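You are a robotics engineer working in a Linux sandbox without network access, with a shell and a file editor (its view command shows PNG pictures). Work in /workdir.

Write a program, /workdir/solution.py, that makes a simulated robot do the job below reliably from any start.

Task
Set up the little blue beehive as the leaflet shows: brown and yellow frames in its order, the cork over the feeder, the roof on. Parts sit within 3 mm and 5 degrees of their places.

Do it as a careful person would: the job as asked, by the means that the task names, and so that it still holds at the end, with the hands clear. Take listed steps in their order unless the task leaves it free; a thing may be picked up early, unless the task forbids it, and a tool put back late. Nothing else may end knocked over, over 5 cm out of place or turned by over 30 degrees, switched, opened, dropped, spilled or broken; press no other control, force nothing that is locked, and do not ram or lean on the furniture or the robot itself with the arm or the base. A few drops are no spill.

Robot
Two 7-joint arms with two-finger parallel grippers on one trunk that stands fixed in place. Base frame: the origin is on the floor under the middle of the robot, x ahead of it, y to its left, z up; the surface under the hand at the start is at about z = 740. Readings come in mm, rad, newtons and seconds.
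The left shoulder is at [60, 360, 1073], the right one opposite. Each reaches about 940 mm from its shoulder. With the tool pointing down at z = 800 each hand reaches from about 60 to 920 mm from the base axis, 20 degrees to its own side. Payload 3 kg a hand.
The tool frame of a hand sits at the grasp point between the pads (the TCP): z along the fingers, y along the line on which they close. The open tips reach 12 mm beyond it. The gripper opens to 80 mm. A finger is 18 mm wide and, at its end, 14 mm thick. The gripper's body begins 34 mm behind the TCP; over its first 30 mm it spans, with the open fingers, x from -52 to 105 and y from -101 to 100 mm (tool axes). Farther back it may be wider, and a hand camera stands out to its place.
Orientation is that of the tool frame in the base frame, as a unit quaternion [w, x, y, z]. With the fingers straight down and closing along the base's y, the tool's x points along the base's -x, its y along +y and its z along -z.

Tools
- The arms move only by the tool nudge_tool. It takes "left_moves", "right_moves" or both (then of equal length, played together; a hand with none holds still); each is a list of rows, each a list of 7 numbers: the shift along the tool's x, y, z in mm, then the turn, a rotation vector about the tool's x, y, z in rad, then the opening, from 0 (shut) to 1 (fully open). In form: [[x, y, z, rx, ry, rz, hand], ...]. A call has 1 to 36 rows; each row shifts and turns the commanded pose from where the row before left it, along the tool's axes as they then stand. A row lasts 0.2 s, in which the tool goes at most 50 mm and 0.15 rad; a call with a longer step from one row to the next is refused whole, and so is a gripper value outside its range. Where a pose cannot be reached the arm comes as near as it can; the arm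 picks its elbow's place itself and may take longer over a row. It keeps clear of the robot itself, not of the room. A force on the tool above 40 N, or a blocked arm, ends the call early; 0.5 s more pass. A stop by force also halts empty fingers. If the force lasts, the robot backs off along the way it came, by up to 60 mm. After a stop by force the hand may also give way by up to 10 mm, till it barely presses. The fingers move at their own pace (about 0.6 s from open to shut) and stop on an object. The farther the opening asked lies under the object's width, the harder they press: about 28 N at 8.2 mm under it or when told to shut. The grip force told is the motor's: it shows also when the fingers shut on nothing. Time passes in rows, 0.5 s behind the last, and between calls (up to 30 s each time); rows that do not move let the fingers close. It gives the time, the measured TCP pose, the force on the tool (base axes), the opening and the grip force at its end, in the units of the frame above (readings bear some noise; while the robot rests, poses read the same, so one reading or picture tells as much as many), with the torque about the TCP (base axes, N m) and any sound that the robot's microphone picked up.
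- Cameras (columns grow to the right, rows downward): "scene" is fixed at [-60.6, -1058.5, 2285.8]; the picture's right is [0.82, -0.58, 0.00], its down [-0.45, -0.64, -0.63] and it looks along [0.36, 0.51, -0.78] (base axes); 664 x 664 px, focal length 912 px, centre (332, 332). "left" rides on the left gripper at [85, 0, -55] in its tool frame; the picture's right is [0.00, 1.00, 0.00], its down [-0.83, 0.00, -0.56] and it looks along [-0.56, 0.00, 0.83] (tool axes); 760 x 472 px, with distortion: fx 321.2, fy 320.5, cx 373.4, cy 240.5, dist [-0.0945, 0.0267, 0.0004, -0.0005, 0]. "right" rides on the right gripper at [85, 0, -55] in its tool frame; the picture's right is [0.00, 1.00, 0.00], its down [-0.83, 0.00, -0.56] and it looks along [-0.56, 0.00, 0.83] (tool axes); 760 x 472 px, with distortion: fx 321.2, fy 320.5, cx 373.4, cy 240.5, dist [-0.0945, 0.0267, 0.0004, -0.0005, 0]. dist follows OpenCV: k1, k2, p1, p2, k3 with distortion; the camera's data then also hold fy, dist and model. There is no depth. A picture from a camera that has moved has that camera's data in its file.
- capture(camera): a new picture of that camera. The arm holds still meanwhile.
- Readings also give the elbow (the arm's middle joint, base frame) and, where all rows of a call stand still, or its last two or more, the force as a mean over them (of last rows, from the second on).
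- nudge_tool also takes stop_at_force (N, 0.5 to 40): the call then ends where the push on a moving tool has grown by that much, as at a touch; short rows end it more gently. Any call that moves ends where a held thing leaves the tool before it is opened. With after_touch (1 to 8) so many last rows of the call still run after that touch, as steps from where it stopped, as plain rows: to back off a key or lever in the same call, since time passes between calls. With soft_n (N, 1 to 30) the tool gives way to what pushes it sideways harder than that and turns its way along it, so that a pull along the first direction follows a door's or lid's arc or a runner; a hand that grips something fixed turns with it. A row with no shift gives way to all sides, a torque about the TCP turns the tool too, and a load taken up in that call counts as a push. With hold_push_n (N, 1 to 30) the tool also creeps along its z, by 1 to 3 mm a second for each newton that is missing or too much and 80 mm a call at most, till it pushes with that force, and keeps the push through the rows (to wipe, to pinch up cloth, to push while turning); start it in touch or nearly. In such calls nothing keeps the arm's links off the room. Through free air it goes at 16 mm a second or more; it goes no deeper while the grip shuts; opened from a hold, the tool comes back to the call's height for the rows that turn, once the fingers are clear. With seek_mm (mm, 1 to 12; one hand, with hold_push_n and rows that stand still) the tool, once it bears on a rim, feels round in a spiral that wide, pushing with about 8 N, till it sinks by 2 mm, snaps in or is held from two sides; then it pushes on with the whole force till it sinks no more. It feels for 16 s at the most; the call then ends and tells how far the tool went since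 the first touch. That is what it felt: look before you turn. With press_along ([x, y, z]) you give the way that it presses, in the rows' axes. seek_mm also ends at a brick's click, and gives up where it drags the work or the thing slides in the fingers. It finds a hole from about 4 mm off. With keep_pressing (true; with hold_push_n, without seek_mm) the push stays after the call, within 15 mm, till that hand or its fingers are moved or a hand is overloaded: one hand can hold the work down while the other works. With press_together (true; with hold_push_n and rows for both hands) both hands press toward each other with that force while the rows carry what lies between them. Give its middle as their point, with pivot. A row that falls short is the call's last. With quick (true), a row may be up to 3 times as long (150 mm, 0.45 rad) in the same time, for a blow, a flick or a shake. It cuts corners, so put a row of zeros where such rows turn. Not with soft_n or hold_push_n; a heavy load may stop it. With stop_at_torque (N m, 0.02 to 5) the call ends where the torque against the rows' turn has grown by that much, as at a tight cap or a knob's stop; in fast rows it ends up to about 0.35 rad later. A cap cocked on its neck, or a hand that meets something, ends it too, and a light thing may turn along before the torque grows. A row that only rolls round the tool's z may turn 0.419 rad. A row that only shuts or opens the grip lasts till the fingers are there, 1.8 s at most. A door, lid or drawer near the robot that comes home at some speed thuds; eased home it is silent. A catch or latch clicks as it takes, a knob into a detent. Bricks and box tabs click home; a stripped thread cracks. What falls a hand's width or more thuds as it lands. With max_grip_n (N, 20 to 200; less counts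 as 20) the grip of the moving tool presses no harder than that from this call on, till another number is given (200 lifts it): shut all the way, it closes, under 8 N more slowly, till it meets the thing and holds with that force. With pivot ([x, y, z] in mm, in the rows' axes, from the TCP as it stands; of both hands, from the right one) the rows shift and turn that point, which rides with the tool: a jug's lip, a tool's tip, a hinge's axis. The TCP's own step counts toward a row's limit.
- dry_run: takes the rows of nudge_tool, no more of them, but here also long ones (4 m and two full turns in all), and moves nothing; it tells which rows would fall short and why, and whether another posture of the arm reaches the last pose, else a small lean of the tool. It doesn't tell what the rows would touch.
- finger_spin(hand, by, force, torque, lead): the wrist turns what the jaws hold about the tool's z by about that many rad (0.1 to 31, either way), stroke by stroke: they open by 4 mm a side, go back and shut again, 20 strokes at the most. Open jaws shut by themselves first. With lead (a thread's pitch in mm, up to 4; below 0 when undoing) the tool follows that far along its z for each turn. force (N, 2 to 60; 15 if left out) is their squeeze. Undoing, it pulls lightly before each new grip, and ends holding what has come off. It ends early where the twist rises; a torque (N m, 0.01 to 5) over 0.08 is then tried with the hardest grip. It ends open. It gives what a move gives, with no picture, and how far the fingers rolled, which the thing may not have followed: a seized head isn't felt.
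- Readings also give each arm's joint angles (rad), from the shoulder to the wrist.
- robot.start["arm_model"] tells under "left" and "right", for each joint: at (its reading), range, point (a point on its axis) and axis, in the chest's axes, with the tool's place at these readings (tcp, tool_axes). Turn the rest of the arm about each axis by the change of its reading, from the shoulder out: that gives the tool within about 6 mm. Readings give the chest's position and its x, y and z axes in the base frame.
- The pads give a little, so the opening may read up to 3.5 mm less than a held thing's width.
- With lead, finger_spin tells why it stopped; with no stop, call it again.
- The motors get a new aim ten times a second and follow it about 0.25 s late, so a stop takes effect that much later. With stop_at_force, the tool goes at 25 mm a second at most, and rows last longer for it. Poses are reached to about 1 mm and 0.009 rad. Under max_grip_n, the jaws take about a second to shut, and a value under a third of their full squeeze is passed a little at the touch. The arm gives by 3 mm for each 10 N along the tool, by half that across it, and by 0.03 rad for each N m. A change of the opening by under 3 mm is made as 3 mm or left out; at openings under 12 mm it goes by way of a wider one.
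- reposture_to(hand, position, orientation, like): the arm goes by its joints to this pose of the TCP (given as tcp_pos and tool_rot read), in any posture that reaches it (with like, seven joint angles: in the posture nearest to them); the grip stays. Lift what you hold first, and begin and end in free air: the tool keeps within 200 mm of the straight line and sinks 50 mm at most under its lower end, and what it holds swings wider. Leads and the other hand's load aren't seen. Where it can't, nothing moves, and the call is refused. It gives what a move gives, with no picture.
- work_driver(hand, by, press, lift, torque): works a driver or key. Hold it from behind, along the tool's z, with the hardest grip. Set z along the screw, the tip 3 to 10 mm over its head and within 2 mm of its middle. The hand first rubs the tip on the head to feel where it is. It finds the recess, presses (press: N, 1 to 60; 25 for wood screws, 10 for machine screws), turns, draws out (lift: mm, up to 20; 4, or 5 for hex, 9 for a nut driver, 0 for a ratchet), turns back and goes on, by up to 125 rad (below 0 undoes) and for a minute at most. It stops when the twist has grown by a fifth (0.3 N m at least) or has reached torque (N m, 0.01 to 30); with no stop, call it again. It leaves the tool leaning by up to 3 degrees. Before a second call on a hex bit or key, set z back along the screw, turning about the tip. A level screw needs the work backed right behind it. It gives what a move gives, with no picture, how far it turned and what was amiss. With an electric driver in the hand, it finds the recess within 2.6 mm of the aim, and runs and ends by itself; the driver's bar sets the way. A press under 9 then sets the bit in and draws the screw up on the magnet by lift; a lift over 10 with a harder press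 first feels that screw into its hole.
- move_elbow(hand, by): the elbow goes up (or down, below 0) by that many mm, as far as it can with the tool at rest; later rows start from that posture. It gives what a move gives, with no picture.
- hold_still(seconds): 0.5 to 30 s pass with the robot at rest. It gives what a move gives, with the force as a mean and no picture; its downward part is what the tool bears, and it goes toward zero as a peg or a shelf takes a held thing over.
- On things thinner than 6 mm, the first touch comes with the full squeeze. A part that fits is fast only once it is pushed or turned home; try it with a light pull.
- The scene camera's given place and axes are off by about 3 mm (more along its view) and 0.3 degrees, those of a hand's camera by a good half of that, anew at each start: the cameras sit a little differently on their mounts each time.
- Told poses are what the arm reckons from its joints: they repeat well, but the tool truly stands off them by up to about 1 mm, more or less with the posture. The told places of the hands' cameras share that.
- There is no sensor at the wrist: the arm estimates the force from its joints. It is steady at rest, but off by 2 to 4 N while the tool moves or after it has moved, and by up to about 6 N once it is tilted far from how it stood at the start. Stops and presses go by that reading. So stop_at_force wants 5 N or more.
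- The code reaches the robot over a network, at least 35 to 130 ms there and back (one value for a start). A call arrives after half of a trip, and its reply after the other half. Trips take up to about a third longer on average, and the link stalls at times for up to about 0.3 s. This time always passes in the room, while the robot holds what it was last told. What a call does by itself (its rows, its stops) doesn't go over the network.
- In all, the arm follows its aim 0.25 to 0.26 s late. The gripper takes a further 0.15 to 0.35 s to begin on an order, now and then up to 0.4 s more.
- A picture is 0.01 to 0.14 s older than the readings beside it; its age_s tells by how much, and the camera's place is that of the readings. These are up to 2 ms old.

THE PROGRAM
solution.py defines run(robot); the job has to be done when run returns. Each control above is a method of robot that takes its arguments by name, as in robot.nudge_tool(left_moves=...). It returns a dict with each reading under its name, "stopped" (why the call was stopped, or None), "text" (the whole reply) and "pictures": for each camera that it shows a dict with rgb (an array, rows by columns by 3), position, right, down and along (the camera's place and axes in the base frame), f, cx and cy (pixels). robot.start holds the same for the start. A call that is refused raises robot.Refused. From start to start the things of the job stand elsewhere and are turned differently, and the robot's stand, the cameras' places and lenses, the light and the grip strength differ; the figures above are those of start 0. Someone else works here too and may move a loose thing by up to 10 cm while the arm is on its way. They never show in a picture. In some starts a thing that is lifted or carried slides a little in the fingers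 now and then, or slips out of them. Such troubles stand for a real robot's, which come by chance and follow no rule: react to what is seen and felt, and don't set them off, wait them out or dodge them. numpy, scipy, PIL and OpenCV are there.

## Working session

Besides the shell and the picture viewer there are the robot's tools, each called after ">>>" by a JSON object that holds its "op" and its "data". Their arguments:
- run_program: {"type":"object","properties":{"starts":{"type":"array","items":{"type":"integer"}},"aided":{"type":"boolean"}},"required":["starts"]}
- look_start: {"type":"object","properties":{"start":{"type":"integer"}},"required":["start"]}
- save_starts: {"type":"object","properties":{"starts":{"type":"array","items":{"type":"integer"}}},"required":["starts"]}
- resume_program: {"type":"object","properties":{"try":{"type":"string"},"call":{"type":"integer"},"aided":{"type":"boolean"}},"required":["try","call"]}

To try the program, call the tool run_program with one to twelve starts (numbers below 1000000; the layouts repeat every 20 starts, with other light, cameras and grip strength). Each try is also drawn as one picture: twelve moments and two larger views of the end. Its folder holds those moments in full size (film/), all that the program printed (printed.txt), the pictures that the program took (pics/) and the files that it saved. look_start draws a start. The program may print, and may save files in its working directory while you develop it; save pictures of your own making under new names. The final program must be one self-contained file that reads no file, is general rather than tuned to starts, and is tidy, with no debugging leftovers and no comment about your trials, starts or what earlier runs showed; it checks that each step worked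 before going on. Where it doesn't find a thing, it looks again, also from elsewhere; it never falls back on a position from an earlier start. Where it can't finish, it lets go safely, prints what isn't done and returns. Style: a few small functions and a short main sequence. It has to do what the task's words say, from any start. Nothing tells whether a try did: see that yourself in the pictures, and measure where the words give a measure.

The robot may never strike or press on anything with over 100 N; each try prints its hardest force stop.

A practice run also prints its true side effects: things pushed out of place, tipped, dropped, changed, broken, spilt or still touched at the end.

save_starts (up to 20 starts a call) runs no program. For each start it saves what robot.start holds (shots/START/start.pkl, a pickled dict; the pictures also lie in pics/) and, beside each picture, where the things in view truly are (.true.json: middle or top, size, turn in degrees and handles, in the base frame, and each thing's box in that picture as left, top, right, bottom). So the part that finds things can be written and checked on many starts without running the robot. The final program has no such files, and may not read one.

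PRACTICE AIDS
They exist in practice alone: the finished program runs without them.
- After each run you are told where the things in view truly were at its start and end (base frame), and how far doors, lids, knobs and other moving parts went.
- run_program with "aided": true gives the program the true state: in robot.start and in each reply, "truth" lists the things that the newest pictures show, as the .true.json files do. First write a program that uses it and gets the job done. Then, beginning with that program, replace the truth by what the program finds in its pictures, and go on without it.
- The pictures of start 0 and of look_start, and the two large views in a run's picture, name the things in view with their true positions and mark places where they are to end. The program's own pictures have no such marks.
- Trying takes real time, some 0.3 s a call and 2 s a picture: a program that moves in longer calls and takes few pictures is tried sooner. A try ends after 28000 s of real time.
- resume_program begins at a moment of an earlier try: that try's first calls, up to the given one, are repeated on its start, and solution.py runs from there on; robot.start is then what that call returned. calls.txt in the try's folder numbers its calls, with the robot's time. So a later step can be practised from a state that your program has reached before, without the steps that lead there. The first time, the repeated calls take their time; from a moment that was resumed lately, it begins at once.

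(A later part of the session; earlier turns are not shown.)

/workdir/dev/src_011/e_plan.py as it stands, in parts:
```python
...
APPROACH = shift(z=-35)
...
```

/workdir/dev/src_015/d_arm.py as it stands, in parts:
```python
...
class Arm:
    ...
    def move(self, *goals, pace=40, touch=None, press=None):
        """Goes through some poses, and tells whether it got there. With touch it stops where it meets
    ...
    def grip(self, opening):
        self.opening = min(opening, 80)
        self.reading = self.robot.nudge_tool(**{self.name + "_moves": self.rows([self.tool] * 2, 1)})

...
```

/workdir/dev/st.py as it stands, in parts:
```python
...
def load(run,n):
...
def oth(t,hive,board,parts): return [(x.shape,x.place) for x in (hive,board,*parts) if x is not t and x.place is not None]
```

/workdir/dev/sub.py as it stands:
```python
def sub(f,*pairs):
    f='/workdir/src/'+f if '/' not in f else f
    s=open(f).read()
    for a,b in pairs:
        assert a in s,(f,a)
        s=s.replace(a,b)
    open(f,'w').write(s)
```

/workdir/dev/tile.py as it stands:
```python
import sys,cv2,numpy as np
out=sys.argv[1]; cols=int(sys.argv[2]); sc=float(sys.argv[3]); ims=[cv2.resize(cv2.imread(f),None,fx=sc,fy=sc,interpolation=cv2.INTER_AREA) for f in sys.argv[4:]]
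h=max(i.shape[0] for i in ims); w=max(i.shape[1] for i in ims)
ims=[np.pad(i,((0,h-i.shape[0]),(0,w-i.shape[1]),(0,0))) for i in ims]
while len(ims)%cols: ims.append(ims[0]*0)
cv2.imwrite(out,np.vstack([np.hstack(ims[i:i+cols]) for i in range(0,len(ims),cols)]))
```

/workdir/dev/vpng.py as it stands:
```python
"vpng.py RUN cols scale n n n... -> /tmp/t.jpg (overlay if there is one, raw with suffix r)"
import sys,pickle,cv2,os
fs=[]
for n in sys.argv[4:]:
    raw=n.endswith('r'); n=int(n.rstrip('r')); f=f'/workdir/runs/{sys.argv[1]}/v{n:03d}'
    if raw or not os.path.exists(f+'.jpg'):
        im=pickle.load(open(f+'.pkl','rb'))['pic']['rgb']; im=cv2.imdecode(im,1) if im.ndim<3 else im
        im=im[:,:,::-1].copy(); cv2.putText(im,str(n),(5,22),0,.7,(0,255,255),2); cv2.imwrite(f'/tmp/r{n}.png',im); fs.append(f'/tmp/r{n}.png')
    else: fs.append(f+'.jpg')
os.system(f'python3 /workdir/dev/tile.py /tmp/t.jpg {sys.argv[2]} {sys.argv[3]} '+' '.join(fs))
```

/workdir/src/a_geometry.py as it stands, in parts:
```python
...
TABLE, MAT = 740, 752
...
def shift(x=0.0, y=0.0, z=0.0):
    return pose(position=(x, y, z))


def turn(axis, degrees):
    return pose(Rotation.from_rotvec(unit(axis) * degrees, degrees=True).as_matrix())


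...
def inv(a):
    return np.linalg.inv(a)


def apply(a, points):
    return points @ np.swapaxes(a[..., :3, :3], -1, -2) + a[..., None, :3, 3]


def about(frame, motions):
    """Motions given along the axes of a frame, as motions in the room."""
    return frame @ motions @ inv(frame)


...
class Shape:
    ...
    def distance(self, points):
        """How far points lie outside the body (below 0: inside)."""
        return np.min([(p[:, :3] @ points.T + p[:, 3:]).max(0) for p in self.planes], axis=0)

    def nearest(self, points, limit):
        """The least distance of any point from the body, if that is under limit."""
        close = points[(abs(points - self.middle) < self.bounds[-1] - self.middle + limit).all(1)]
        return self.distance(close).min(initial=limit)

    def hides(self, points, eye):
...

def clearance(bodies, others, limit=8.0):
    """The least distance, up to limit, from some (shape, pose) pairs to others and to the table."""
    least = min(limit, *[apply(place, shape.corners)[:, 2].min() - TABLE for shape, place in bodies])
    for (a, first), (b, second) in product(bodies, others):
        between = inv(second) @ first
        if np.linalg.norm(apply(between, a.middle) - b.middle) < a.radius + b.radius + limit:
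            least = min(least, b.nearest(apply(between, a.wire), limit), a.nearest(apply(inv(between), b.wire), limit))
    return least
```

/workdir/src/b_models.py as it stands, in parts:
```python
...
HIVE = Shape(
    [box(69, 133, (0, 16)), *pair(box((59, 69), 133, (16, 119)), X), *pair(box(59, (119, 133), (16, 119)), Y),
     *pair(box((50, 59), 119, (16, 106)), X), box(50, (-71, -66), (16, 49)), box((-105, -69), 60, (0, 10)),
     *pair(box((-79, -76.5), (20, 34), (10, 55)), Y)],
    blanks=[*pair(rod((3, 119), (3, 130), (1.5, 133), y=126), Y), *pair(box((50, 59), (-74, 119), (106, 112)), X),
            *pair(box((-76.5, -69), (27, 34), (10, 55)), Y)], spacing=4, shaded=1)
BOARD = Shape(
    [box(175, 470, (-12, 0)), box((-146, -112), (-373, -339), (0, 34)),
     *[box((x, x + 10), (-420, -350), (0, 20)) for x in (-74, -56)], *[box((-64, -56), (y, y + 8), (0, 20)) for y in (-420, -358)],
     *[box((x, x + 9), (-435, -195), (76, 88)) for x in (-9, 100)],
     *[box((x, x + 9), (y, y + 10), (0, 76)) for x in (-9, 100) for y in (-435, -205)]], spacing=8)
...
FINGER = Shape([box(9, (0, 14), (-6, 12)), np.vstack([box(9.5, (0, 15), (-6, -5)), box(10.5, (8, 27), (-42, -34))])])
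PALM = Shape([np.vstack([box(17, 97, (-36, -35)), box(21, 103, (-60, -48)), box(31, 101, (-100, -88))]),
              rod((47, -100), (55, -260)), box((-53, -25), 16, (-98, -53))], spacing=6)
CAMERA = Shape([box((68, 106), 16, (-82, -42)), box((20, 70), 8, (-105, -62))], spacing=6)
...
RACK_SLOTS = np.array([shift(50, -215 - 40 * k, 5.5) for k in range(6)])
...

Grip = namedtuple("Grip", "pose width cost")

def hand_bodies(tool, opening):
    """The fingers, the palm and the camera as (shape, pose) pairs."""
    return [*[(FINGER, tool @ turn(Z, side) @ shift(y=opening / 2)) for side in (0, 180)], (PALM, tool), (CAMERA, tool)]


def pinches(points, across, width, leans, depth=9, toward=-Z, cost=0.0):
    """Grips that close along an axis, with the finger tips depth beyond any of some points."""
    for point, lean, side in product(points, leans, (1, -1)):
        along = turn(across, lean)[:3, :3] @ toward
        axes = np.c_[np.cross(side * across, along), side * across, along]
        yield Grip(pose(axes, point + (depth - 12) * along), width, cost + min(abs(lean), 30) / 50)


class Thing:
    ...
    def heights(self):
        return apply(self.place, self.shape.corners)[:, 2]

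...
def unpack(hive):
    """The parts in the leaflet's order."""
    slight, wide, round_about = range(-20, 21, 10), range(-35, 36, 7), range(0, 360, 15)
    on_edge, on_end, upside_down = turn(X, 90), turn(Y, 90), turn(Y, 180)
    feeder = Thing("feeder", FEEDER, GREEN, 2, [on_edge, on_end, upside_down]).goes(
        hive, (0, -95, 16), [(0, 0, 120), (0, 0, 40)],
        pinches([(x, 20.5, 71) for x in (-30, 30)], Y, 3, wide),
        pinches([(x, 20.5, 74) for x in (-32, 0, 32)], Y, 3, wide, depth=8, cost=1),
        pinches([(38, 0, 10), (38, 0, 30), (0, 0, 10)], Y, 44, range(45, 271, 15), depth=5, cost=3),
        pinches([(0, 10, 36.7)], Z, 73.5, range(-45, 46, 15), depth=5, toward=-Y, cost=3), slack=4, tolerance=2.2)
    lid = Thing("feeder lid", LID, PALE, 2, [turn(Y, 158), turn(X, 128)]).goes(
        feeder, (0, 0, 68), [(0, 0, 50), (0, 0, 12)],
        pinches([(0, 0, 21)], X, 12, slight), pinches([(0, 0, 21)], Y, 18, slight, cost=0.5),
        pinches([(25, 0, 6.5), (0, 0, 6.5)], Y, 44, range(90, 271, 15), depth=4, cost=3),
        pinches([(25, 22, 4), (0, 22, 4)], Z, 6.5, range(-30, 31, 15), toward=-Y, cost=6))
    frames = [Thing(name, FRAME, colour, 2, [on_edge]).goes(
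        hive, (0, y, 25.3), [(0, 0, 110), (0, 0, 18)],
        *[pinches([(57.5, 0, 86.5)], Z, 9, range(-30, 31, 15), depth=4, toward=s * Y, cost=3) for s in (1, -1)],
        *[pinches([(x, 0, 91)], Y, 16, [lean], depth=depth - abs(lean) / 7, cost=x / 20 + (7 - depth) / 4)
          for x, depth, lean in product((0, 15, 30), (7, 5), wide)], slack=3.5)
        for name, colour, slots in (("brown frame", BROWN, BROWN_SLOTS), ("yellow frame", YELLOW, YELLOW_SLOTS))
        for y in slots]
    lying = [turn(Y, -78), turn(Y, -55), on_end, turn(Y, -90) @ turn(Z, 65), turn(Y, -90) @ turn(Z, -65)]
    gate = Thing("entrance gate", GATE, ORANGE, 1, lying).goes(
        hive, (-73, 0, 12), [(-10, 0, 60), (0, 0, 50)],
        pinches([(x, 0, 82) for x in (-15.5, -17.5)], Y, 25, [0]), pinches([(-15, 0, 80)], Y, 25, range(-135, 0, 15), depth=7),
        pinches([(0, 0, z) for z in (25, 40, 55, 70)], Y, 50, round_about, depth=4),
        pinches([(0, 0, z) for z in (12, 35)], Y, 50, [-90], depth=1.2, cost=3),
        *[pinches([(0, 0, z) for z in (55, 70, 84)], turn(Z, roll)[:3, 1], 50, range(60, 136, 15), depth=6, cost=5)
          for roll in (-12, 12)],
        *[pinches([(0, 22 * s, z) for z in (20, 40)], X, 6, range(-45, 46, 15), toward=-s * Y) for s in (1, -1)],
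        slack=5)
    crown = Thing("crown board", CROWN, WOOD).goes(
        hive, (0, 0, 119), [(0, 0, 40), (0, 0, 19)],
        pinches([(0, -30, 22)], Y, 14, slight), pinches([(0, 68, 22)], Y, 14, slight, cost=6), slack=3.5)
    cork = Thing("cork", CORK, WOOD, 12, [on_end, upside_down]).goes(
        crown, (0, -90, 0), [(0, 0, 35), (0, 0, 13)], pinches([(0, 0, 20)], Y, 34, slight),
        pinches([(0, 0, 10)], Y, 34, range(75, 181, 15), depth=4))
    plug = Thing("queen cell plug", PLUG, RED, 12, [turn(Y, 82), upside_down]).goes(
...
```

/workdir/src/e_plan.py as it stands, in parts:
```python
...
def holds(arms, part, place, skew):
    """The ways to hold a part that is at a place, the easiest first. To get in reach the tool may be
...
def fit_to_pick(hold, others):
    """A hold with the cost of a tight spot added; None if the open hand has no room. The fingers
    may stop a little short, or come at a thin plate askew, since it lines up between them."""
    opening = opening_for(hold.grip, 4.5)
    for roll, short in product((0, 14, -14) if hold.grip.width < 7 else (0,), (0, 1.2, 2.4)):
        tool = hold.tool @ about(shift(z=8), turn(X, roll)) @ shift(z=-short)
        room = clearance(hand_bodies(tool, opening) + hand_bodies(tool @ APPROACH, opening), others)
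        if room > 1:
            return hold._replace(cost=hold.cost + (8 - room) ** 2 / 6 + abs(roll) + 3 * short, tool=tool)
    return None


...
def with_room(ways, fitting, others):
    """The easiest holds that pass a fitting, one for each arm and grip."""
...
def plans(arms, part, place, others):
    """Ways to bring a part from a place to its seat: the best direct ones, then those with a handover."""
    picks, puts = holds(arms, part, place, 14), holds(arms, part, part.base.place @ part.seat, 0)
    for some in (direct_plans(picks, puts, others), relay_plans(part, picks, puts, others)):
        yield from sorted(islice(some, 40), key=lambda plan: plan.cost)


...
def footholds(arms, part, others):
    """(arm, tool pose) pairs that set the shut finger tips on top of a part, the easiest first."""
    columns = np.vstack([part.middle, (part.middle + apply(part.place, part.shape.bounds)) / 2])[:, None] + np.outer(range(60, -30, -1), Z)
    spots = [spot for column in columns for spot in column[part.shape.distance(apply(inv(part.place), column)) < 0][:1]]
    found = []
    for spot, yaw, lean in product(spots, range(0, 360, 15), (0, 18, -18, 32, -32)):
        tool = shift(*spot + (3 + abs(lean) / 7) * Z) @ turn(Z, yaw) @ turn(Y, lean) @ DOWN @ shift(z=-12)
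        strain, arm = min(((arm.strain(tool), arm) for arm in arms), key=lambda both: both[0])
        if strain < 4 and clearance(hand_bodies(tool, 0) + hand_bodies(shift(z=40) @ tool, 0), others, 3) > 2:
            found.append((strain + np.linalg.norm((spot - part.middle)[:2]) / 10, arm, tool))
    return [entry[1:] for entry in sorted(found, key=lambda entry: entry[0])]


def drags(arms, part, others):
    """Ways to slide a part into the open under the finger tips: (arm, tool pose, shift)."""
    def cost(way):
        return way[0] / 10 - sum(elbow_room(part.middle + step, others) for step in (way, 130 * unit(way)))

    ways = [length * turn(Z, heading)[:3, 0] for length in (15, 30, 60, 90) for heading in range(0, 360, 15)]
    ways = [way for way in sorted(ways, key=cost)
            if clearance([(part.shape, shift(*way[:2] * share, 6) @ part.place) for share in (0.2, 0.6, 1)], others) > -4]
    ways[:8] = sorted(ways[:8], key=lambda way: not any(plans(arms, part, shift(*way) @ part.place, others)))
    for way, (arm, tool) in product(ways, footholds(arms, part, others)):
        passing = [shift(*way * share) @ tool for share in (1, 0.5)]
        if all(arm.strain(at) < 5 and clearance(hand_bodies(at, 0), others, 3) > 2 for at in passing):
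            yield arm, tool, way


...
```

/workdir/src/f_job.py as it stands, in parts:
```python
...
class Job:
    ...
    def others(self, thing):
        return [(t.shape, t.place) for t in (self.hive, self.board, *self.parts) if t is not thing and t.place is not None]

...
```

>>> {"op": "run_program", "data": {"starts": [20,21,22,23,24,25,26,27,32,39], "aided": true}}

```text
start 20: the program ran to its end; ended at 923 s after 430 calls; force stops 0; side effects: none; picture: runs/016_start20/film.png
truly, at the start (base frame, mm): yellow foundation frame middle [795.0, -425.0, 803.0], turned -90.0 degrees; brown comb frame middle [795.0, -305.0, 803.0], turned -90.0 degrees; yellow foundation frame middle [795.0, -465.0, 803.0], turned -90.0 degrees; brown comb frame middle [795.0, -345.0, 803.0], turned -90.0 degrees; brown comb frame middle [795.0, -385.0, 803.0], turned -90.0 degrees; yellow foundation frame middle [795.0, -505.0, 803.0], turned -90.0 degrees; hive feeder middle [526.0, -324.0, 783.0], turned -101.0 degrees; feeder lid middle [551.0, -568.0, 760.0], turned 162.0 degrees; entrance gate middle [683.0, -442.0, 773.0], turned 15.0 degrees; crown board middle [594.0, 313.0, 767.0], turned 127.0 degrees; queen cell plug middle [550.0, -490.0, 763.0], turned 83.0 degrees; cork bung middle [532.0, -420.0, 752.0], turned 65.0 degrees; hive roof middle [832.0, 230.0, 784.0], turned -90.0 degrees; hive body middle [687.0, -90.0, 818.0], turned -90.0 degrees; hive parts board middle [745.0, -90.0, 793.0], turned -90.0 degrees
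truly, at the end (base frame, mm): entrance gate middle [623.0, -88.0, 810.0], turned -90.0 degrees; hive roof middle [705.0, -89.0, 898.0], turned -90.0 degrees
Setback: the feeder is not where it was.
The hive is set up.

start 21: the program ran to its end; ended at 869 s after 401 calls; force stops 0; side effects: none; picture: runs/016_start21/film.png
truly, at the start (base frame, mm): yellow foundation frame middle [745.0, -325.0, 803.0], turned -90.0 degrees; brown comb frame middle [745.0, -205.0, 803.0], turned -90.0 degrees; yellow foundation frame middle [745.0, -365.0, 803.0], turned -90.0 degrees; brown comb frame middle [745.0, -245.0, 803.0], turned -90.0 degrees; brown comb frame middle [745.0, -285.0, 803.0], turned -90.0 degrees; yellow foundation frame middle [745.0, -405.0, 803.0], turned -90.0 degrees; hive feeder middle [541.0, -234.0, 789.0], turned -177.0 degrees; feeder lid middle [491.0, -6.0, 753.0], turned -178.0 degrees; entrance gate middle [614.0, -195.0, 757.0], turned 13.0 degrees; crown board middle [517.0, 352.0, 767.0], turned 57.0 degrees; queen cell plug middle [513.0, -355.0, 763.0], turned -175.0 degrees; cork bung middle [565.0, -415.0, 764.0], turned -90.0 degrees; hive roof middle [764.0, 390.0, 784.0], turned -90.0 degrees; hive body middle [637.0, 10.0, 818.0], turned -90.0 degrees
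truly, at the end (base frame, mm): entrance gate middle [573.0, 12.0, 810.0], turned -90.0 degrees; hive roof middle [655.0, 12.0, 898.0], turned -90.0 degrees
The hive is set up.

start 22: the program ran to its end; ended at 1035 s after 452 calls; force stops 0; side effects: none; picture: runs/016_start22/film.png
truly, at the start (base frame, mm): yellow foundation frame middle [845.0, -325.0, 803.0], turned -90.0 degrees; brown comb frame middle [845.0, -205.0, 803.0], turned -90.0 degrees; yellow foundation frame middle [845.0, -365.0, 803.0], turned -90.0 degrees; brown comb frame middle [845.0, -245.0, 803.0], turned -90.0 degrees; brown comb frame middle [845.0, -285.0, 803.0], turned -90.0 degrees; yellow foundation frame middle [845.0, -405.0, 803.0], turned -90.0 degrees; hive feeder middle [639.0, -220.0, 789.0], turned -180.0 degrees; feeder lid middle [567.0, -122.0, 753.0], turned 106.0 degrees; entrance gate middle [552.0, -227.0, 745.0], turned -133.0 degrees; crown board middle [633.0, 316.0, 767.0], turned -120.0 degrees; queen cell plug middle [583.0, -428.0, 763.0], turned -76.0 degrees; cork bung middle [680.0, -423.0, 764.0], turned -16.0 degrees; hive roof middle [882.0, 330.0, 784.0], turned -90.0 degrees
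truly, at the end (base frame, mm): entrance gate middle [673.0, 10.0, 810.0], turned -90.0 degrees; hive roof middle [755.0, 11.0, 898.0], turned -90.0 degrees
Setback: the right arm stopped short (stopped in row 6 (right hand): the held thing left the tool; the commanded pose is now the measured one).
Setback: the brown frame did not come up with the fingers.
The hive is set up.

start 23: the program ran to its end; ended at 1107 s after 475 calls; force stops 0; side effects: none; picture: runs/016_start23/film.png
truly, at the start (base frame, mm): yellow foundation frame middle [745.0, -325.0, 803.0], turned -90.0 degrees; brown comb frame middle [745.0, -205.0, 803.0], turned -90.0 degrees; yellow foundation frame middle [745.0, -365.0, 803.0], turned -90.0 degrees; brown comb frame middle [745.0, -245.0, 803.0], turned -90.0 degrees; brown comb frame middle [745.0, -285.0, 803.0], turned -90.0 degrees; yellow foundation frame middle [745.0, -405.0, 803.0], turned -90.0 degrees; hive feeder middle [595.0, -190.0, 789.0], turned -90.0 degrees; feeder lid middle [479.0, -165.0, 756.0], turned 145.0 degrees; entrance gate middle [470.0, -306.0, 745.0], turned -34.0 degrees; crown board middle [551.0, 331.0, 767.0], turned -61.0 degrees; queen cell plug middle [527.0, -387.0, 765.0], turned -89.0 degrees; cork bung middle [570.0, -417.0, 764.0], turned -84.0 degrees; hive roof middle [782.0, 330.0, 784.0], turned -90.0 degrees; hive body middle [637.0, 10.0, 818.0], turned -90.0 degrees; hive parts board middle [695.0, 10.0, 793.0], turned -90.0 degrees; hive leaflet middle [990.0, 245.0, 873.0], turned -92.0 degrees
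truly, at the end (base frame, mm): entrance gate middle [573.0, 11.0, 810.0], turned -90.0 degrees; hive roof middle [656.0, 10.0, 898.0], turned -90.0 degrees
Setback: the brown frame did not come up with the fingers.
Setback: the brown frame did not come up with the fingers.
The hive is set up.

start 24: the program ran to its end; ended at 1491 s after 496 calls; force stops 0; side effects: hive cell on the floor; picture: runs/016_start24/film.png
truly, at the start (base frame, mm): yellow foundation frame middle [795.0, -275.0, 803.0], turned -90.0 degrees; brown comb frame middle [795.0, -155.0, 803.0], turned -90.0 degrees; yellow foundation frame middle [795.0, -315.0, 803.0], turned -90.0 degrees; brown comb frame middle [795.0, -195.0, 803.0], turned -90.0 degrees; brown comb frame middle [795.0, -235.0, 803.0], turned -90.0 degrees; yellow foundation frame middle [795.0, -355.0, 803.0], turned -90.0 degrees; hive feeder middle [642.0, -114.0, 789.0], turned 88.0 degrees; feeder lid middle [578.0, -200.0, 765.0], turned 112.0 degrees; entrance gate middle [585.0, -461.0, 745.0], turned 13.0 degrees; crown board middle [556.0, 377.0, 765.0], turned -96.0 degrees; queen cell plug middle [586.0, -328.0, 775.0], turned -113.0 degrees; cork bung middle [523.0, -341.0, 752.0], turned -160.0 degrees; hive roof middle [832.0, 380.0, 784.0], turned -90.0 degrees; hive body middle [687.0, 60.0, 818.0], turned -90.0 degrees; hive parts board middle [745.0, 60.0, 793.0], turned -90.0 degrees
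truly, at the end (base frame, mm): brown comb frame middle [704.0, 67.0, 823.0], turned -90.0 degrees; entrance gate middle [623.0, 60.0, 810.0], turned -90.0 degrees; crown board middle [706.0, 60.0, 887.0], turned -90.0 degrees; cork bung middle [705.0, -31.0, 884.0], turned -140.0 degrees; hive roof middle [832.0, 380.0, 784.0], turned -90.0 degrees
Setback: the right arm stopped short (stopped in row 7 (right hand): the held thing left the tool; the commanded pose is now the measured one).
Setback: the queen cell plug is not where it was.
Setback: the right arm stopped short (stopped in row 9 (right hand): the held thing left the tool; the commanded pose is now the measured one).
Stopped: the queen cell plug could not be put in its place. Not done: queen cell plug, roof.

start 25: the program ran to its end; ended at 865 s after 425 calls; force stops 0; side effects: none; picture: runs/016_start25/film.png
truly, at the start (base frame, mm): yellow foundation frame middle [745.0, -325.0, 803.0], turned -90.0 degrees; brown comb frame middle [745.0, -205.0, 803.0], turned -90.0 degrees; yellow foundation frame middle [745.0, -365.0, 803.0], turned -90.0 degrees; brown comb frame middle [745.0, -245.0, 803.0], turned -90.0 degrees; brown comb frame middle [745.0, -285.0, 803.0], turned -90.0 degrees; yellow foundation frame middle [745.0, -405.0, 803.0], turned -90.0 degrees; hive feeder middle [480.0, -48.0, 784.0], turned 122.0 degrees; feeder lid middle [580.0, -175.0, 765.0], turned -100.0 degrees; entrance gate middle [592.0, -453.0, 753.0], turned -174.0 degrees; crown board middle [512.0, 330.0, 766.0], turned -161.0 degrees; queen cell plug middle [531.0, -388.0, 775.0], turned 32.0 degrees; cork bung middle [474.0, -438.0, 752.0], turned -91.0 degrees; hive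 roof middle [782.0, 330.0, 784.0], turned -90.0 degrees; hive body middle [637.0, 10.0, 818.0], turned -90.0 degrees; hive parts board middle [695.0, 10.0, 793.0], turned -90.0 degrees
truly, at the end (base frame, mm): entrance gate middle [573.0, 11.0, 810.0], turned -90.0 degrees; hive roof middle [656.0, 10.0, 898.0], turned -90.0 degrees
The hive is set up.

start 26: the program ran to its end; ended at 1131 s after 339 calls; force stops 0; side effects: none; picture: runs/016_start26/film.png
truly, at the start (base frame, mm): yellow foundation frame middle [795.0, -375.0, 803.0], turned -90.0 degrees; brown comb frame middle [795.0, -255.0, 803.0], turned -90.0 degrees; yellow foundation frame middle [795.0, -415.0, 803.0], turned -90.0 degrees; brown comb frame middle [795.0, -295.0, 803.0], turned -90.0 degrees; brown comb frame middle [795.0, -335.0, 803.0], turned -90.0 degrees; yellow foundation frame middle [795.0, -455.0, 803.0], turned -90.0 degrees; hive feeder middle [683.0, -236.0, 789.0], turned 4.0 degrees; feeder lid middle [549.0, -320.0, 761.0], turned 110.0 degrees; entrance gate middle [695.0, -343.0, 763.0], turned -63.0 degrees; crown board middle [589.0, 219.0, 767.0], turned -14.0 degrees; queen cell plug middle [526.0, -388.0, 763.0], turned 138.0 degrees; cork bung middle [599.0, -441.0, 764.0], turned 167.0 degrees; hive roof middle [832.0, 280.0, 784.0], turned -90.0 degrees; hive body middle [687.0, -40.0, 818.0], turned -90.0 degrees
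truly, at the end (base frame, mm): yellow foundation frame middle [691.0, 40.0, 823.0], turned -91.0 degrees; brown comb frame middle [690.0, 9.0, 823.0], turned -91.0 degrees; yellow foundation frame middle [719.0, -224.0, 793.0], turned -91.0 degrees; brown comb frame middle [689.0, -53.0, 823.0], turned -91.0 degrees; brown comb frame middle [689.0, -84.0, 823.0], turned -91.0 degrees; yellow foundation frame middle [773.0, -477.0, 803.0], turned -91.0 degrees; hive feeder middle [687.0, -155.0, 805.0], turned -91.0 degrees; feeder lid middle [688.0, -154.0, 849.0], turned 89.0 degrees; entrance gate middle [673.0, -363.0, 763.0], turned -64.0 degrees; crown board middle [578.0, 201.0, 767.0], turned -15.0 degrees; queen cell plug middle [526.0, -388.0, 763.0], turned 138.0 degrees; cork bung middle [575.0, -459.0, 764.0], turned 166.0 degrees; hive roof middle [822.0, 257.0, 784.0], turned -91.0 degrees
Setback: the right arm stopped short (stopped in row 10 (right hand): the held thing left the tool; the commanded pose is now the measured one).
Setback: the yellow frame is not where it was.
Stopped: the yellow frame could not be put in its place. Not done: yellow frame, yellow frame, entrance gate, crown board, cork, queen cell plug, roof.

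start 27: the program ran to its end; ended at 921 s after 416 calls; force stops 0; side effects: none; picture: runs/016_start27/film.png
truly, at the start (base frame, mm): yellow foundation frame middle [745.0, -225.0, 803.0], turned -90.0 degrees; brown comb frame middle [745.0, -105.0, 803.0], turned -90.0 degrees; yellow foundation frame middle [745.0, -265.0, 803.0], turned -90.0 degrees; brown comb frame middle [745.0, -145.0, 803.0], turned -90.0 degrees; brown comb frame middle [745.0, -185.0, 803.0], turned -90.0 degrees; yellow foundation frame middle [745.0, -305.0, 803.0], turned -90.0 degrees; hive feeder middle [629.0, -116.0, 789.0], turned 150.0 degrees; feeder lid middle [467.0, -153.0, 753.0], turned -83.0 degrees; entrance gate middle [624.0, -275.0, 797.0], turned -90.0 degrees; crown board middle [517.0, 415.0, 767.0], turned -95.0 degrees; queen cell plug middle [496.0, -319.0, 763.0], turned -133.0 degrees; cork bung middle [559.0, -297.0, 764.0], turned -25.0 degrees; hive roof middle [782.0, 430.0, 784.0], turned -90.0 degrees; hive body middle [637.0, 110.0, 818.0], turned -90.0 degrees; hive parts board middle [695.0, 110.0, 793.0], turned -90.0 degrees
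truly, at the end (base frame, mm): entrance gate middle [574.0, 112.0, 810.0], turned -90.0 degrees; hive roof middle [656.0, 111.0, 898.0], turned -90.0 degrees
truly, parts that move: yellow gift box front wall turns from 90 (shut) to 0 (open) degrees: -0 at the start, -0 to -0 on the way, -0 at the end
Setback: the yellow frame did not come up with the fingers.
The hive is set up.

start 32: the program ran to its end; ended at 1155 s after 478 calls; force stops 0; side effects: none; picture: runs/016_start32/film.png
truly, at the start (base frame, mm): yellow foundation frame middle [845.0, -325.0, 803.0], turned -90.0 degrees; brown comb frame middle [845.0, -205.0, 803.0], turned -90.0 degrees; yellow foundation frame middle [845.0, -365.0, 803.0], turned -90.0 degrees; brown comb frame middle [845.0, -245.0, 803.0], turned -90.0 degrees; brown comb frame middle [845.0, -285.0, 803.0], turned -90.0 degrees; yellow foundation frame middle [845.0, -405.0, 803.0], turned -90.0 degrees; hive feeder middle [577.0, -154.0, 783.0], turned 119.0 degrees; feeder lid middle [623.0, -289.0, 765.0], turned 92.0 degrees; entrance gate middle [548.0, -457.0, 745.0], turned -77.0 degrees; crown board middle [675.0, 385.0, 767.0], turned -74.0 degrees; queen cell plug middle [592.0, -393.0, 763.0], turned 107.0 degrees; cork bung middle [646.0, -405.0, 764.0], turned -18.0 degrees; hive roof middle [882.0, 330.0, 784.0], turned -90.0 degrees; hive body middle [737.0, 10.0, 818.0], turned -90.0 degrees
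truly, at the end (base frame, mm): entrance gate middle [673.0, 11.0, 810.0], turned -90.0 degrees; hive roof middle [755.0, 11.0, 898.0], turned -90.0 degrees
truly, parts that move: yellow gift box front wall turns from 90 (shut) to 0 (open) degrees: -0 at the start, -0 to -0 on the way, -0 at the end
Setback: the feeder did not come up with the fingers.
Setback: the feeder did not come up with the fingers.
Setback: the brown frame did not come up with the fingers.
The hive is set up.

start 39: the program ran to its end; ended at 1150 s after 491 calls; force stops 0; side effects: none; picture: runs/016_start39/film.png
truly, at the start (base frame, mm): yellow foundation frame middle [745.0, -325.0, 803.0], turned -90.0 degrees; brown comb frame middle [745.0, -205.0, 803.0], turned -90.0 degrees; yellow foundation frame middle [745.0, -365.0, 803.0], turned -90.0 degrees; brown comb frame middle [745.0, -245.0, 803.0], turned -90.0 degrees; brown comb frame middle [745.0, -285.0, 803.0], turned -90.0 degrees; yellow foundation frame middle [745.0, -405.0, 803.0], turned -90.0 degrees; hive feeder middle [559.0, -186.0, 789.0], turned 1.0 degrees; feeder lid middle [595.0, -270.0, 765.0], turned -90.0 degrees; entrance gate middle [479.0, -232.0, 749.0], turned 90.0 degrees; crown board middle [527.0, 378.0, 767.0], turned -19.0 degrees; queen cell plug middle [523.0, -357.0, 775.0], turned 129.0 degrees; cork bung middle [595.0, -438.0, 764.0], turned 16.0 degrees; hive roof middle [782.0, 330.0, 784.0], turned -90.0 degrees; hive body middle [637.0, 10.0, 818.0], turned -90.0 degrees; hive parts board middle [695.0, 10.0, 793.0], turned -90.0 degrees
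truly, at the end (base frame, mm): entrance gate middle [573.0, 11.0, 810.0], turned -90.0 degrees; hive roof middle [655.0, 11.0, 898.0], turned -90.0 degrees
Setback: the feeder is not where it was.
Setback: the entrance gate did not come up with the fingers.
Setback: the crown board did not come up with the fingers.
The hive is set up.
```

```bash
cd /workdir; tail -qn1 runs/016*/log.txt | tr '\n' ';'; echo; dev/lg 016_start26 'LOCATE yellow' 60 'at[0-9-]+ ' | tail -n +9 | head -36; echo; dev/lg 016_start24 'LOCATE queen' 26
```

```text
1446s #430 END 13 MB 654 cpu 221;1415s #401 END 13 MB 597 cpu 237;1643s #452 END 13 MB 655 cpu 313;1773s #475 END 13 MB 656 cpu 344;2311s #496 END 11 MB 662 cpu 718;1219s #425 END 13 MB 218 cpu 160;2276s #339 END 6 MB 656 cpu 883;1378s #416 END 13 MB 658 cpu 224;1825s #478 END 13 MB 656 cpu 409;1766s #491 END 13 MB 657 cpu 369;
#185 v60 LOCATE yellowF q0.54/951 [796. -415. 804.1] tilt 0 err [1. -0. 1.1] 
#187 PLAN r c2.2 at[0. 0. 96.] w16 tilt0 wr-40 st664 rise0 > r c3.1 at[0. 0. 96.] w16 tilt0 wr-74 st665 rise9 
#190 v61 follow yellowF q0.68/207 moved [-0. 0.2 0.] err [1. 0.2 1.1]
#192 SEIZED width 15.3 q3 [-0.07, 0.846, -0.007]
#194 STOP row 10 (right): the held thing left the tool None
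#194 TROUBLE in put the right arm stopped short (row 10 (right): the held thing left the tool; the commanded pose 
#196 TROUBLE in set_down the yellowF has slipped out of the fingers
#214 v70 LOCATE yellowF q0.59/1358 [741.2 -202.2 794.4] tilt 30 err [0.2 -0.2 1.4] 
#214 NO PLAN
#218 STOP row 1 (right): touch 6
#220 UNWEDGED [677.5 -265.8 794.4]
#228 v74 examine q0.39/1056 [718.8 -223.8 796.2]
#232 FIND yellowF [773. -477.8 804.9] 1
#236 v78 LOCATE yellowF q0.58/793 [771.1 -477.3 803.9] tilt 1 err [0.1 -0.3 0.9] 
#236 NO PLAN
#240 STOP row 1 (right): touch 6
#242 UNWEDGED [771.1 -567.3 803.9]
#250 v82 LOCATE yellowF q0.49/970 [772.1 -477.6 804.2] tilt 0 err [0.1 -0.6 1.2] 
#250 NO PLAN
#254 STOP row 1 (right): touch 6
#256 UNWEDGED [772.1 -567.6 804.2]
#264 v86 LOCATE yellowF q0.55/981 [772.2 -477.8 804.2] tilt 1 err [0.2 -0.8 1.2] 
#264 NO PLAN
#268 STOP row 1 (right): touch 6
#270 UNWEDGED [772.2 -567.8 804.2]
#274 v88 examine q0.25/792 [767.2 -464.5 803.6]
#278 FIND yellowF [773.8 -478.6 804.] 1
#282 v92 LOCATE yellowF q0.62/769 [771.9 -477.8 804.1] tilt 1 err [-0.1 -0.8 1.1] 
#282 NO PLAN
#286 STOP row 1 (right): touch 6
#288 UNWEDGED [771.9 -567.8 804.1]
#296 v96 LOCATE yellowF q0.51/974 [772.2 -478. 804.5] tilt 0 err [0.2 -0. 1.5] 
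#296 NO PLAN
#300 STOP row 1 (right): touch 6
#302 UNWEDGED [772.2 -568. 804.5]
#310 v100 LOCATE yellowF q0.58/981 [772.6 -477.4 804.3] tilt 0 err [0.6 -0.4 1.3] 

#371 v116 LOCATE plug q0.54/382 [586.3 -327.9 775.1] tilt 4 err [0.3 0.1 0.1] 
#373 PLAN r c0.5 at[1. 0. 45.] w25 tilt13 wr4 st421 rise0 > r c1.0 at[1. 0. 45.] w25 tilt10 wr-19 st673 rise0 
#376 v117 follow plug FALSE q0.06/188 moved [0. 0. 0.] err [-46.7 21.1 10.1]
#376 TROUBLE in seize the plug is not where it was
#384 v121 LOCATE plug q0.44/430 [632.9 -349.3 764.3] tilt 89 err [-0.1 -0.3 -0.7] 
#389 PLAN r c8.7 at[7. 0. 19.] w15 tilt12 wr-74 st476 rise0 > l c0.3 at[0. 0. 45.] w25 tilt0 wr8 st630 rise0 RELAY
#392 v122 follow plug q0.38/214 moved [0.7 -0.3 0.2] err [0.6 -0.6 -0.5]
#394 SEIZED width 14.8 q3 [0.002, 0.578, 0.03]
#396 STOP row 9 (right): the held thing left the tool None
#396 TROUBLE in hand_over the right arm stopped short (row 9 (right): the held thing left the tool; the commanded pose i
#398 TROUBLE in set_down the plug has slipped out of the fingers
#412 v129 examine q0.00/0 [668.2 -351.3 737.5]
#416 v131 examine q0.00/0 [674.5 -344.5 734.]
#425 FIND plug [605.1 -300.1 749.4] 170
#430 v137 examine q0.00/0 [605.1 -300.1 749.4]
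#434 v139 examine q0.00/0 [710.9 -24.8 872.7]
#438 v141 examine q0.00/0 [670.3 -353.7 737.8]
#447 FIND plug [594.7 81. 743.2] 101
#451 v147 follow crown board q0.64/1536 moved [0.2 -0.3 0.] err [-0.8 -0.9 -0.6]
#451 v147 examine q0.00/1 [596.4 66.3 743.3]
#456 v149 examine q0.00/0 [715.1 -19.9 870.6]
#460 v151 examine q0.00/0 [670. -346.7 737.7]
#469 FIND plug [606.3 -296.5 762.2] 28
#474 v157 examine q0.02/17 [665.2 -344.3 741.1]
#478 v159 examine q0.00/0 [707.2 -38.1 868.8]
#482 v161 examine q0.00/0 [673.9 -353.8 732.7]
```

```bash
cd /workdir/dev; python3 vpng.py 016_start26 2 0.6 69 70 73r 74r
```

```text
(no output)
```

View /tmp/t.jpg

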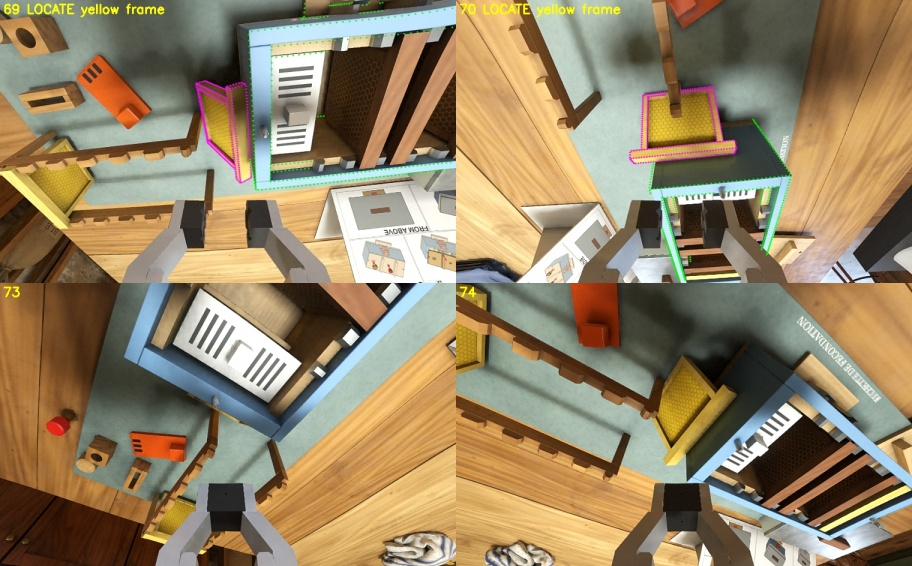

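```bash
cd /workdir/dev; export OMP_NUM_THREADS=1; cat > tgap.py <<'E'
"synthetic frame poses in the gap between hive and rack"
from st import *
import time,collections
from multiprocessing import Pool
class R: start=pickle.load(open('/workdir/shots/0/start.pkl','rb'))
arms=Arm(R,'left'),Arm(R,'right')
_,hive,board,parts=load('016_start26',70); P0=[t.place for t in (hive,board,*parts)]
def make(seed):
    r=np.random.default_rng(seed); move=shift(r.choice([-50,0,50]),r.choice([-50,50,100]))
    for t,p in zip((hive,board,*parts),P0): t.place=move@p
    k=r.integers(2,8); t=parts[k]
    for j,slot in zip(range(2,8),board.place@RACK_SLOTS): parts[j].place=hive.place@parts[j].seat if j<k else slot
    parts[8].place=move@shift(-60,-120)@P0[10]
    o=oth(t,hive,board,parts)
    while True:
        tilt=r.choice([0,-1,-1,1,1])*r.uniform(8,36); x=r.uniform(0,85)
        t.place=hive.place@shift(x,-164)@turn(Z,r.normal()*6)@turn(X,tilt)@shift(*-t.shape.middle); t.place=shift(z=MAT+.3-t.heights.min())@t.place
        walls=[(s,p) for s,p in o]; cl=lambda p:clearance([(t.shape,shift(z=3)@p)],walls)
        if cl(t.place)<.5: continue
        if tilt==0: p=shift(y=r.uniform(-22,22))@t.place
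        else:
            p=t.place
            for n in range(60):
                if cl(shift(y=-np.sign(tilt))@p)<.3: break
                p=shift(y=-np.sign(tilt))@p
            else: continue
        if cl(p)>0: t.place=p; return t,o,tilt
def one(seed):
    t,o,tilt=make(seed); t0=time.time(); s=f"{seed}:x{(inv(hive.place)@np.r_[t.middle,1])[0]:.0f} t{tilt:.0f} h{hive.place[0,3]:.0f}"
    p=next(plans(arms,t,t.place,o),None)
    if p: return 'plan',s,time.time()-t0
    if with_room(holds(arms,t,t.place,14),fit_to_pick,o): return 'free',s,time.time()-t0
    if len(sys.argv)<3: return 'none',s,time.time()-t0
    d=next(drags(arms,t,o),None)
    return ('drag',s+' '+str(d[2][:2].round()),time.time()-t0) if d else ('stuck',s,time.time()-t0)
if __name__=='__main__':
    with Pool(2) as p: Rs=p.map(one,eval(sys.argv[1]),1)
    print(collections.Counter(r[0] for r in Rs),'time %.0f'%np.mean([r[2] for r in Rs]))
    for kind in ('none','drag','stuck'): print(kind,' | '.join(r[1] for r in Rs if r[0]==kind))
E
time python3 tgap.py "range(40)"
python3 - <<'E'
from sub import sub
sub('b_models.py',('"pose width cost")','"pose width cost roll")'),
('''def pinches(points, across, width, leans, depth=9, toward=-Z, cost=0.0):
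    """Grips that close along an axis, with the finger tips depth beyond any of some points."""''',
'''def pinches(points, across, width, leans, depth=9, toward=-Z, cost=0.0, roll=0):
    """Grips that close along an axis, with the finger tips depth beyond any of some points. A thin
    part lines up between the fingers even if they come at it askew by roll."""'''),
('width, cost + min(abs(lean), 30) / 50)','width, cost + min(abs(lean), 30) / 50, roll)'),
('Y, 3, wide),','Y, 3, wide, roll=14),'),('Y, 3, wide, depth=8, cost=1)','Y, 3, wide, depth=8, cost=1, roll=14)'),
('toward=-Y, cost=6))','toward=-Y, cost=6, roll=14))'),('toward=-s * Y) for s','toward=-s * Y, roll=14) for s'),
('''cost=x / 20 + (7 - depth) / 4)
          for x, depth, lean in product((0, 15, 30), (7, 5), wide)], slack=3.5)''','''cost=x / 20 + (7 - depth) / 4, roll=24)
          for x, depth, lean in product((0, 15, 30), (7, 5), wide)],
        pinches([(48, 0, 90), (56, 0, 89)], Y, 16, range(-36, 61, 12), depth=5, cost=12, roll=24),
        pinches([(44, 0, 45), (42, 0, 4)], Y, 12.6, range(60, 211, 15), depth=6, cost=12), slack=3.5)'''))
sub('e_plan.py',('''may stop a little short, or come at a thin plate askew, since it lines up between them."""''','''may stop a little short, or come askew."""'''),
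('''product((0, 14, -14) if hold.grip.width < 7 else (0,), (0, 1.2, 2.4))''','''product(sorted({share * hold.grip.roll for share in (-1, -0.5, 0, 0.5, 1)}, key=abs), (0, 1.2, 2.4))'''))
E
time python3 tgap.py "range(40)"
```

```text
Counter({'plan': 21, 'none': 16, 'free': 3}) time 18
none 0:x1 t-9 h756 | 3:x14 t-21 h756 | 4:x80 t-28 h756 | 6:x32 t-18 h706 | 9:x66 t-25 h706 | 11:x2 t-25 h656 | 16:x30 t-11 h706 | 20:x45 t-11 h756 | 24:x43 t-24 h706 | 26:x61 t-10 h756 | 27:x28 t-11 h656 | 29:x23 t-23 h756 | 32:x27 t-19 h756 | 33:x21 t-22 h756 | 38:x54 t-28 h656 | 39:x26 t-12 h756
drag 
stuck 
Still running in the background as job /tmp/bash_jobs.1000/f3147cd523c7 (pid 15903).
real	5m59.781s
user	11m35.389s
sys	0m0.242s
```

```bash
kill -- -$(cat /tmp/bash_jobs.1000/f3147cd523c7/pid); cd /workdir/dev; export OMP_NUM_THREADS=1; cat > prof2.py <<'E'
from tgap import *
import cProfile,pstats
t,o,tilt=make(3); h=holds(arms,t,t.place,14); print(len(t.grips),len(h),len(FINGER.wire),len(PALM.wire),len(CAMERA.wire),len(HIVE.wire),len(BOARD.wire),[len(p) for p in PALM.planes])
pr=cProfile.Profile(); pr.enable(); h=holds(arms,t,t.place,14); [fit_to_pick(x,o) for x in h[:40]]; pr.disable(); pstats.Stats(pr).sort_stats('cumtime').print_stats(12)
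E
python3 prof2.py | cut -c1-130 | grep -v '^$'
```

```text
217 279 231 1537 164 3858 1392 [18, 34, 6]
         5895817 function calls in 12.264 seconds
   Ordered by: cumulative time
   List reduced from 131 to 12 due to restriction <12>
   ncalls  tottime  percall  cumtime  percall filename:lineno(function)
       40    0.021    0.001   10.127    0.253 /workdir/src/e_plan.py:30(fit_to_pick)
      600    0.559    0.001    9.821    0.016 /workdir/src/a_geometry.py:157(clearance)
    36644    1.211    0.000    5.205    0.000 /workdir/src/a_geometry.py:139(nearest)
    36644    1.505    0.000    2.823    0.000 /workdir/src/a_geometry.py:135(distance)
   111206    0.151    0.000    2.359    0.000 /workdir/src/a_geometry.py:61(inv)
        1    0.019    0.019    2.137    2.137 /workdir/src/e_plan.py:15(holds)
   335748    1.744    0.000    1.744    0.000 {method 'reduce' of 'numpy.ufunc' objects}
   108644    1.459    0.000    1.726    0.000 /workdir/src/a_geometry.py:65(apply)
      648    0.007    0.000    1.540    0.002 /workdir/src/d_arm.py:61(eased)
      648    0.001    0.000    1.463    0.002 {built-in method builtins.next}
     1000    0.012    0.000    1.463    0.001 /workdir/src/d_arm.py:65(<genexpr>)
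```

```bash
cd /workdir/dev; export OMP_NUM_THREADS=1; python3 - <<'E'
from sub import sub
s=open('/workdir/src/a_geometry.py').read()
a=s.index('def clearance(')
s=s[:a]+'''def clearance(bodies, others, limit=8.0, floor=-np.inf):
    """The least distance, up to limit, from some (shape, pose) pairs to others and to the table.
    The first distance under floor will do."""
    least = min(limit, *[apply(place, shape.corners)[:, 2].min() - TABLE for shape, place in bodies])
    inward = inv(np.reshape([place for _, place in others], (-1, 4, 4)))
    bounds = np.reshape([shape.bounds[[0, -1]] for shape, _ in others], (-1, 2, 3))
    for shape, place in bodies:
        middles = apply(inward @ place, shape.middle)[:, 0]
        distances = np.linalg.norm(middles - np.clip(middles, bounds[:, 0], bounds[:, 1]), axis=1)
        for k in np.flatnonzero(distances < shape.radius + limit):
            if least < floor:
                return least
            other, between = others[k][0], inward[k] @ place
            least = min(least, other.nearest(shape, between, limit), shape.nearest(other, inv(between), limit))
    return least
'''
open('/workdir/src/a_geometry.py','w').write(s)
sub('a_geometry.py',('''    def nearest(self, points, limit):
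        """The least distance of any point from the body, if that is under limit."""
        close = points[(abs(points - self.middle) < self.bounds[-1] - self.middle + limit).all(1)]
        return self.distance(close).min(initial=limit)
''','''    def nearest(self, other, place, limit):
        """The least distance from the body to the edges of another, if that is under limit."""
        points = place[:3, :3] @ other.wire.T + place[:3, 3:]
        close = ((points > self.bounds[:1].T - limit) & (points < self.bounds[-1:].T + limit)).all(0)
        return self.distance(points.T[close]).min(initial=limit) if close.any() else limit
'''))
sub('e_plan.py',('''    for roll, short in product(sorted({share * hold.grip.roll for share in (-1, -0.5, 0, 0.5, 1)}, key=abs), (0, 1.2, 2.4)):
        tool = hold.tool @ about(shift(z=8), turn(X, roll)) @ shift(z=-short)
        room = clearance(hand_bodies(tool, opening) + hand_bodies(tool @ APPROACH, opening), others)
        if room > 1:
            return hold._replace(cost=hold.cost + (8 - room) ** 2 / 6 + abs(roll) + 3 * short, tool=tool)
    return None
''','''    for roll in sorted({share * hold.grip.roll for share in (-1, -0.5, 0, 0.5, 1)}, key=abs):
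        for short in (0, 1.2, 2.4):
            tool = hold.tool @ about(shift(z=8), turn(X, roll)) @ shift(z=-short)
            room = clearance(hand_bodies(tool, opening) + hand_bodies(tool @ APPROACH, opening), others, floor=short - 1.4)
            if room > 1:
                return hold._replace(cost=hold.cost + (8 - room) ** 2 / 6 + abs(roll) + 3 * short, tool=tool)
            if room < short - 1.4:
                break
    return None
'''),
('others, 3) > 2:','others, 3, 2) > 2:'),('others, 3) > 2 for','others, 3, 2) > 2 for'),
('''            if clearance([(part.shape, shift(*way[:2] * share, 6) @ part.place) for share in (0.2, 0.6, 1)], others) > -4]''',
'''            if clearance([(part.shape, shift(*step[:2], 6) @ part.place) for step in np.linspace(0, way, 13)[1:]], others, 1, -1) > -1]'''))
E
python3 prof2.py | cut -c1-130 | grep -v '^$'
```

```text
217 279 231 1537 164 3858 1392 [18, 34, 6]
         1506303 function calls in 2.105 seconds
   Ordered by: cumulative time
   List reduced from 144 to 12 due to restriction <12>
   ncalls  tottime  percall  cumtime  percall filename:lineno(function)
        1    0.017    0.017    1.899    1.899 /workdir/src/e_plan.py:15(holds)
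      648    0.006    0.000    1.365    0.002 /workdir/src/d_arm.py:61(eased)
      648    0.001    0.000    1.298    0.002 {built-in method builtins.next}
     1000    0.011    0.000    1.298    0.001 /workdir/src/d_arm.py:65(<genexpr>)
     8337    0.082    0.000    0.857    0.000 /workdir/src/d_arm.py:51(stretch)
     8131    0.037    0.000    0.534    0.000 /workdir/src/d_arm.py:64(<genexpr>)
    25684    0.031    0.000    0.493    0.000 /workdir/src/a_geometry.py:61(inv)
     8483    0.128    0.000    0.281    0.000 /workdir/src/a_geometry.py:43(turn)
     1206    0.064    0.000    0.230    0.000 /workdir/src/a_geometry.py:57(untwist)
      927    0.007    0.000    0.223    0.000 /workdir/src/a_geometry.py:74(gap)
```

```bash
cd /workdir/dev; export OMP_NUM_THREADS=1; python3 - <<'E'
from sub import sub
sub('e_plan.py',('others, 1, -1) > -1]','others, 1, -1.5) > -1.5]'))
E
time timeout 550 python3 tgap.py "range(40)" d
```

```text
Counter({'plan': 25, 'free': 8, 'drag': 7}) time 10
none 
drag 0:x1 t-9 h756 [-64. -64.] | 3:x14 t-21 h756 [-87. -23.] | 4:x80 t-28 h756 [30.  0.] | 11:x2 t-25 h656 [-78. -45.] | 29:x23 t-23 h756 [-87. -23.] | 33:x21 t-22 h756 [-87. -23.] | 39:x26 t-12 h756 [-11. -11.]
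stuck 
real	3m32.118s
user	6m28.700s
sys	0m0.194s
```

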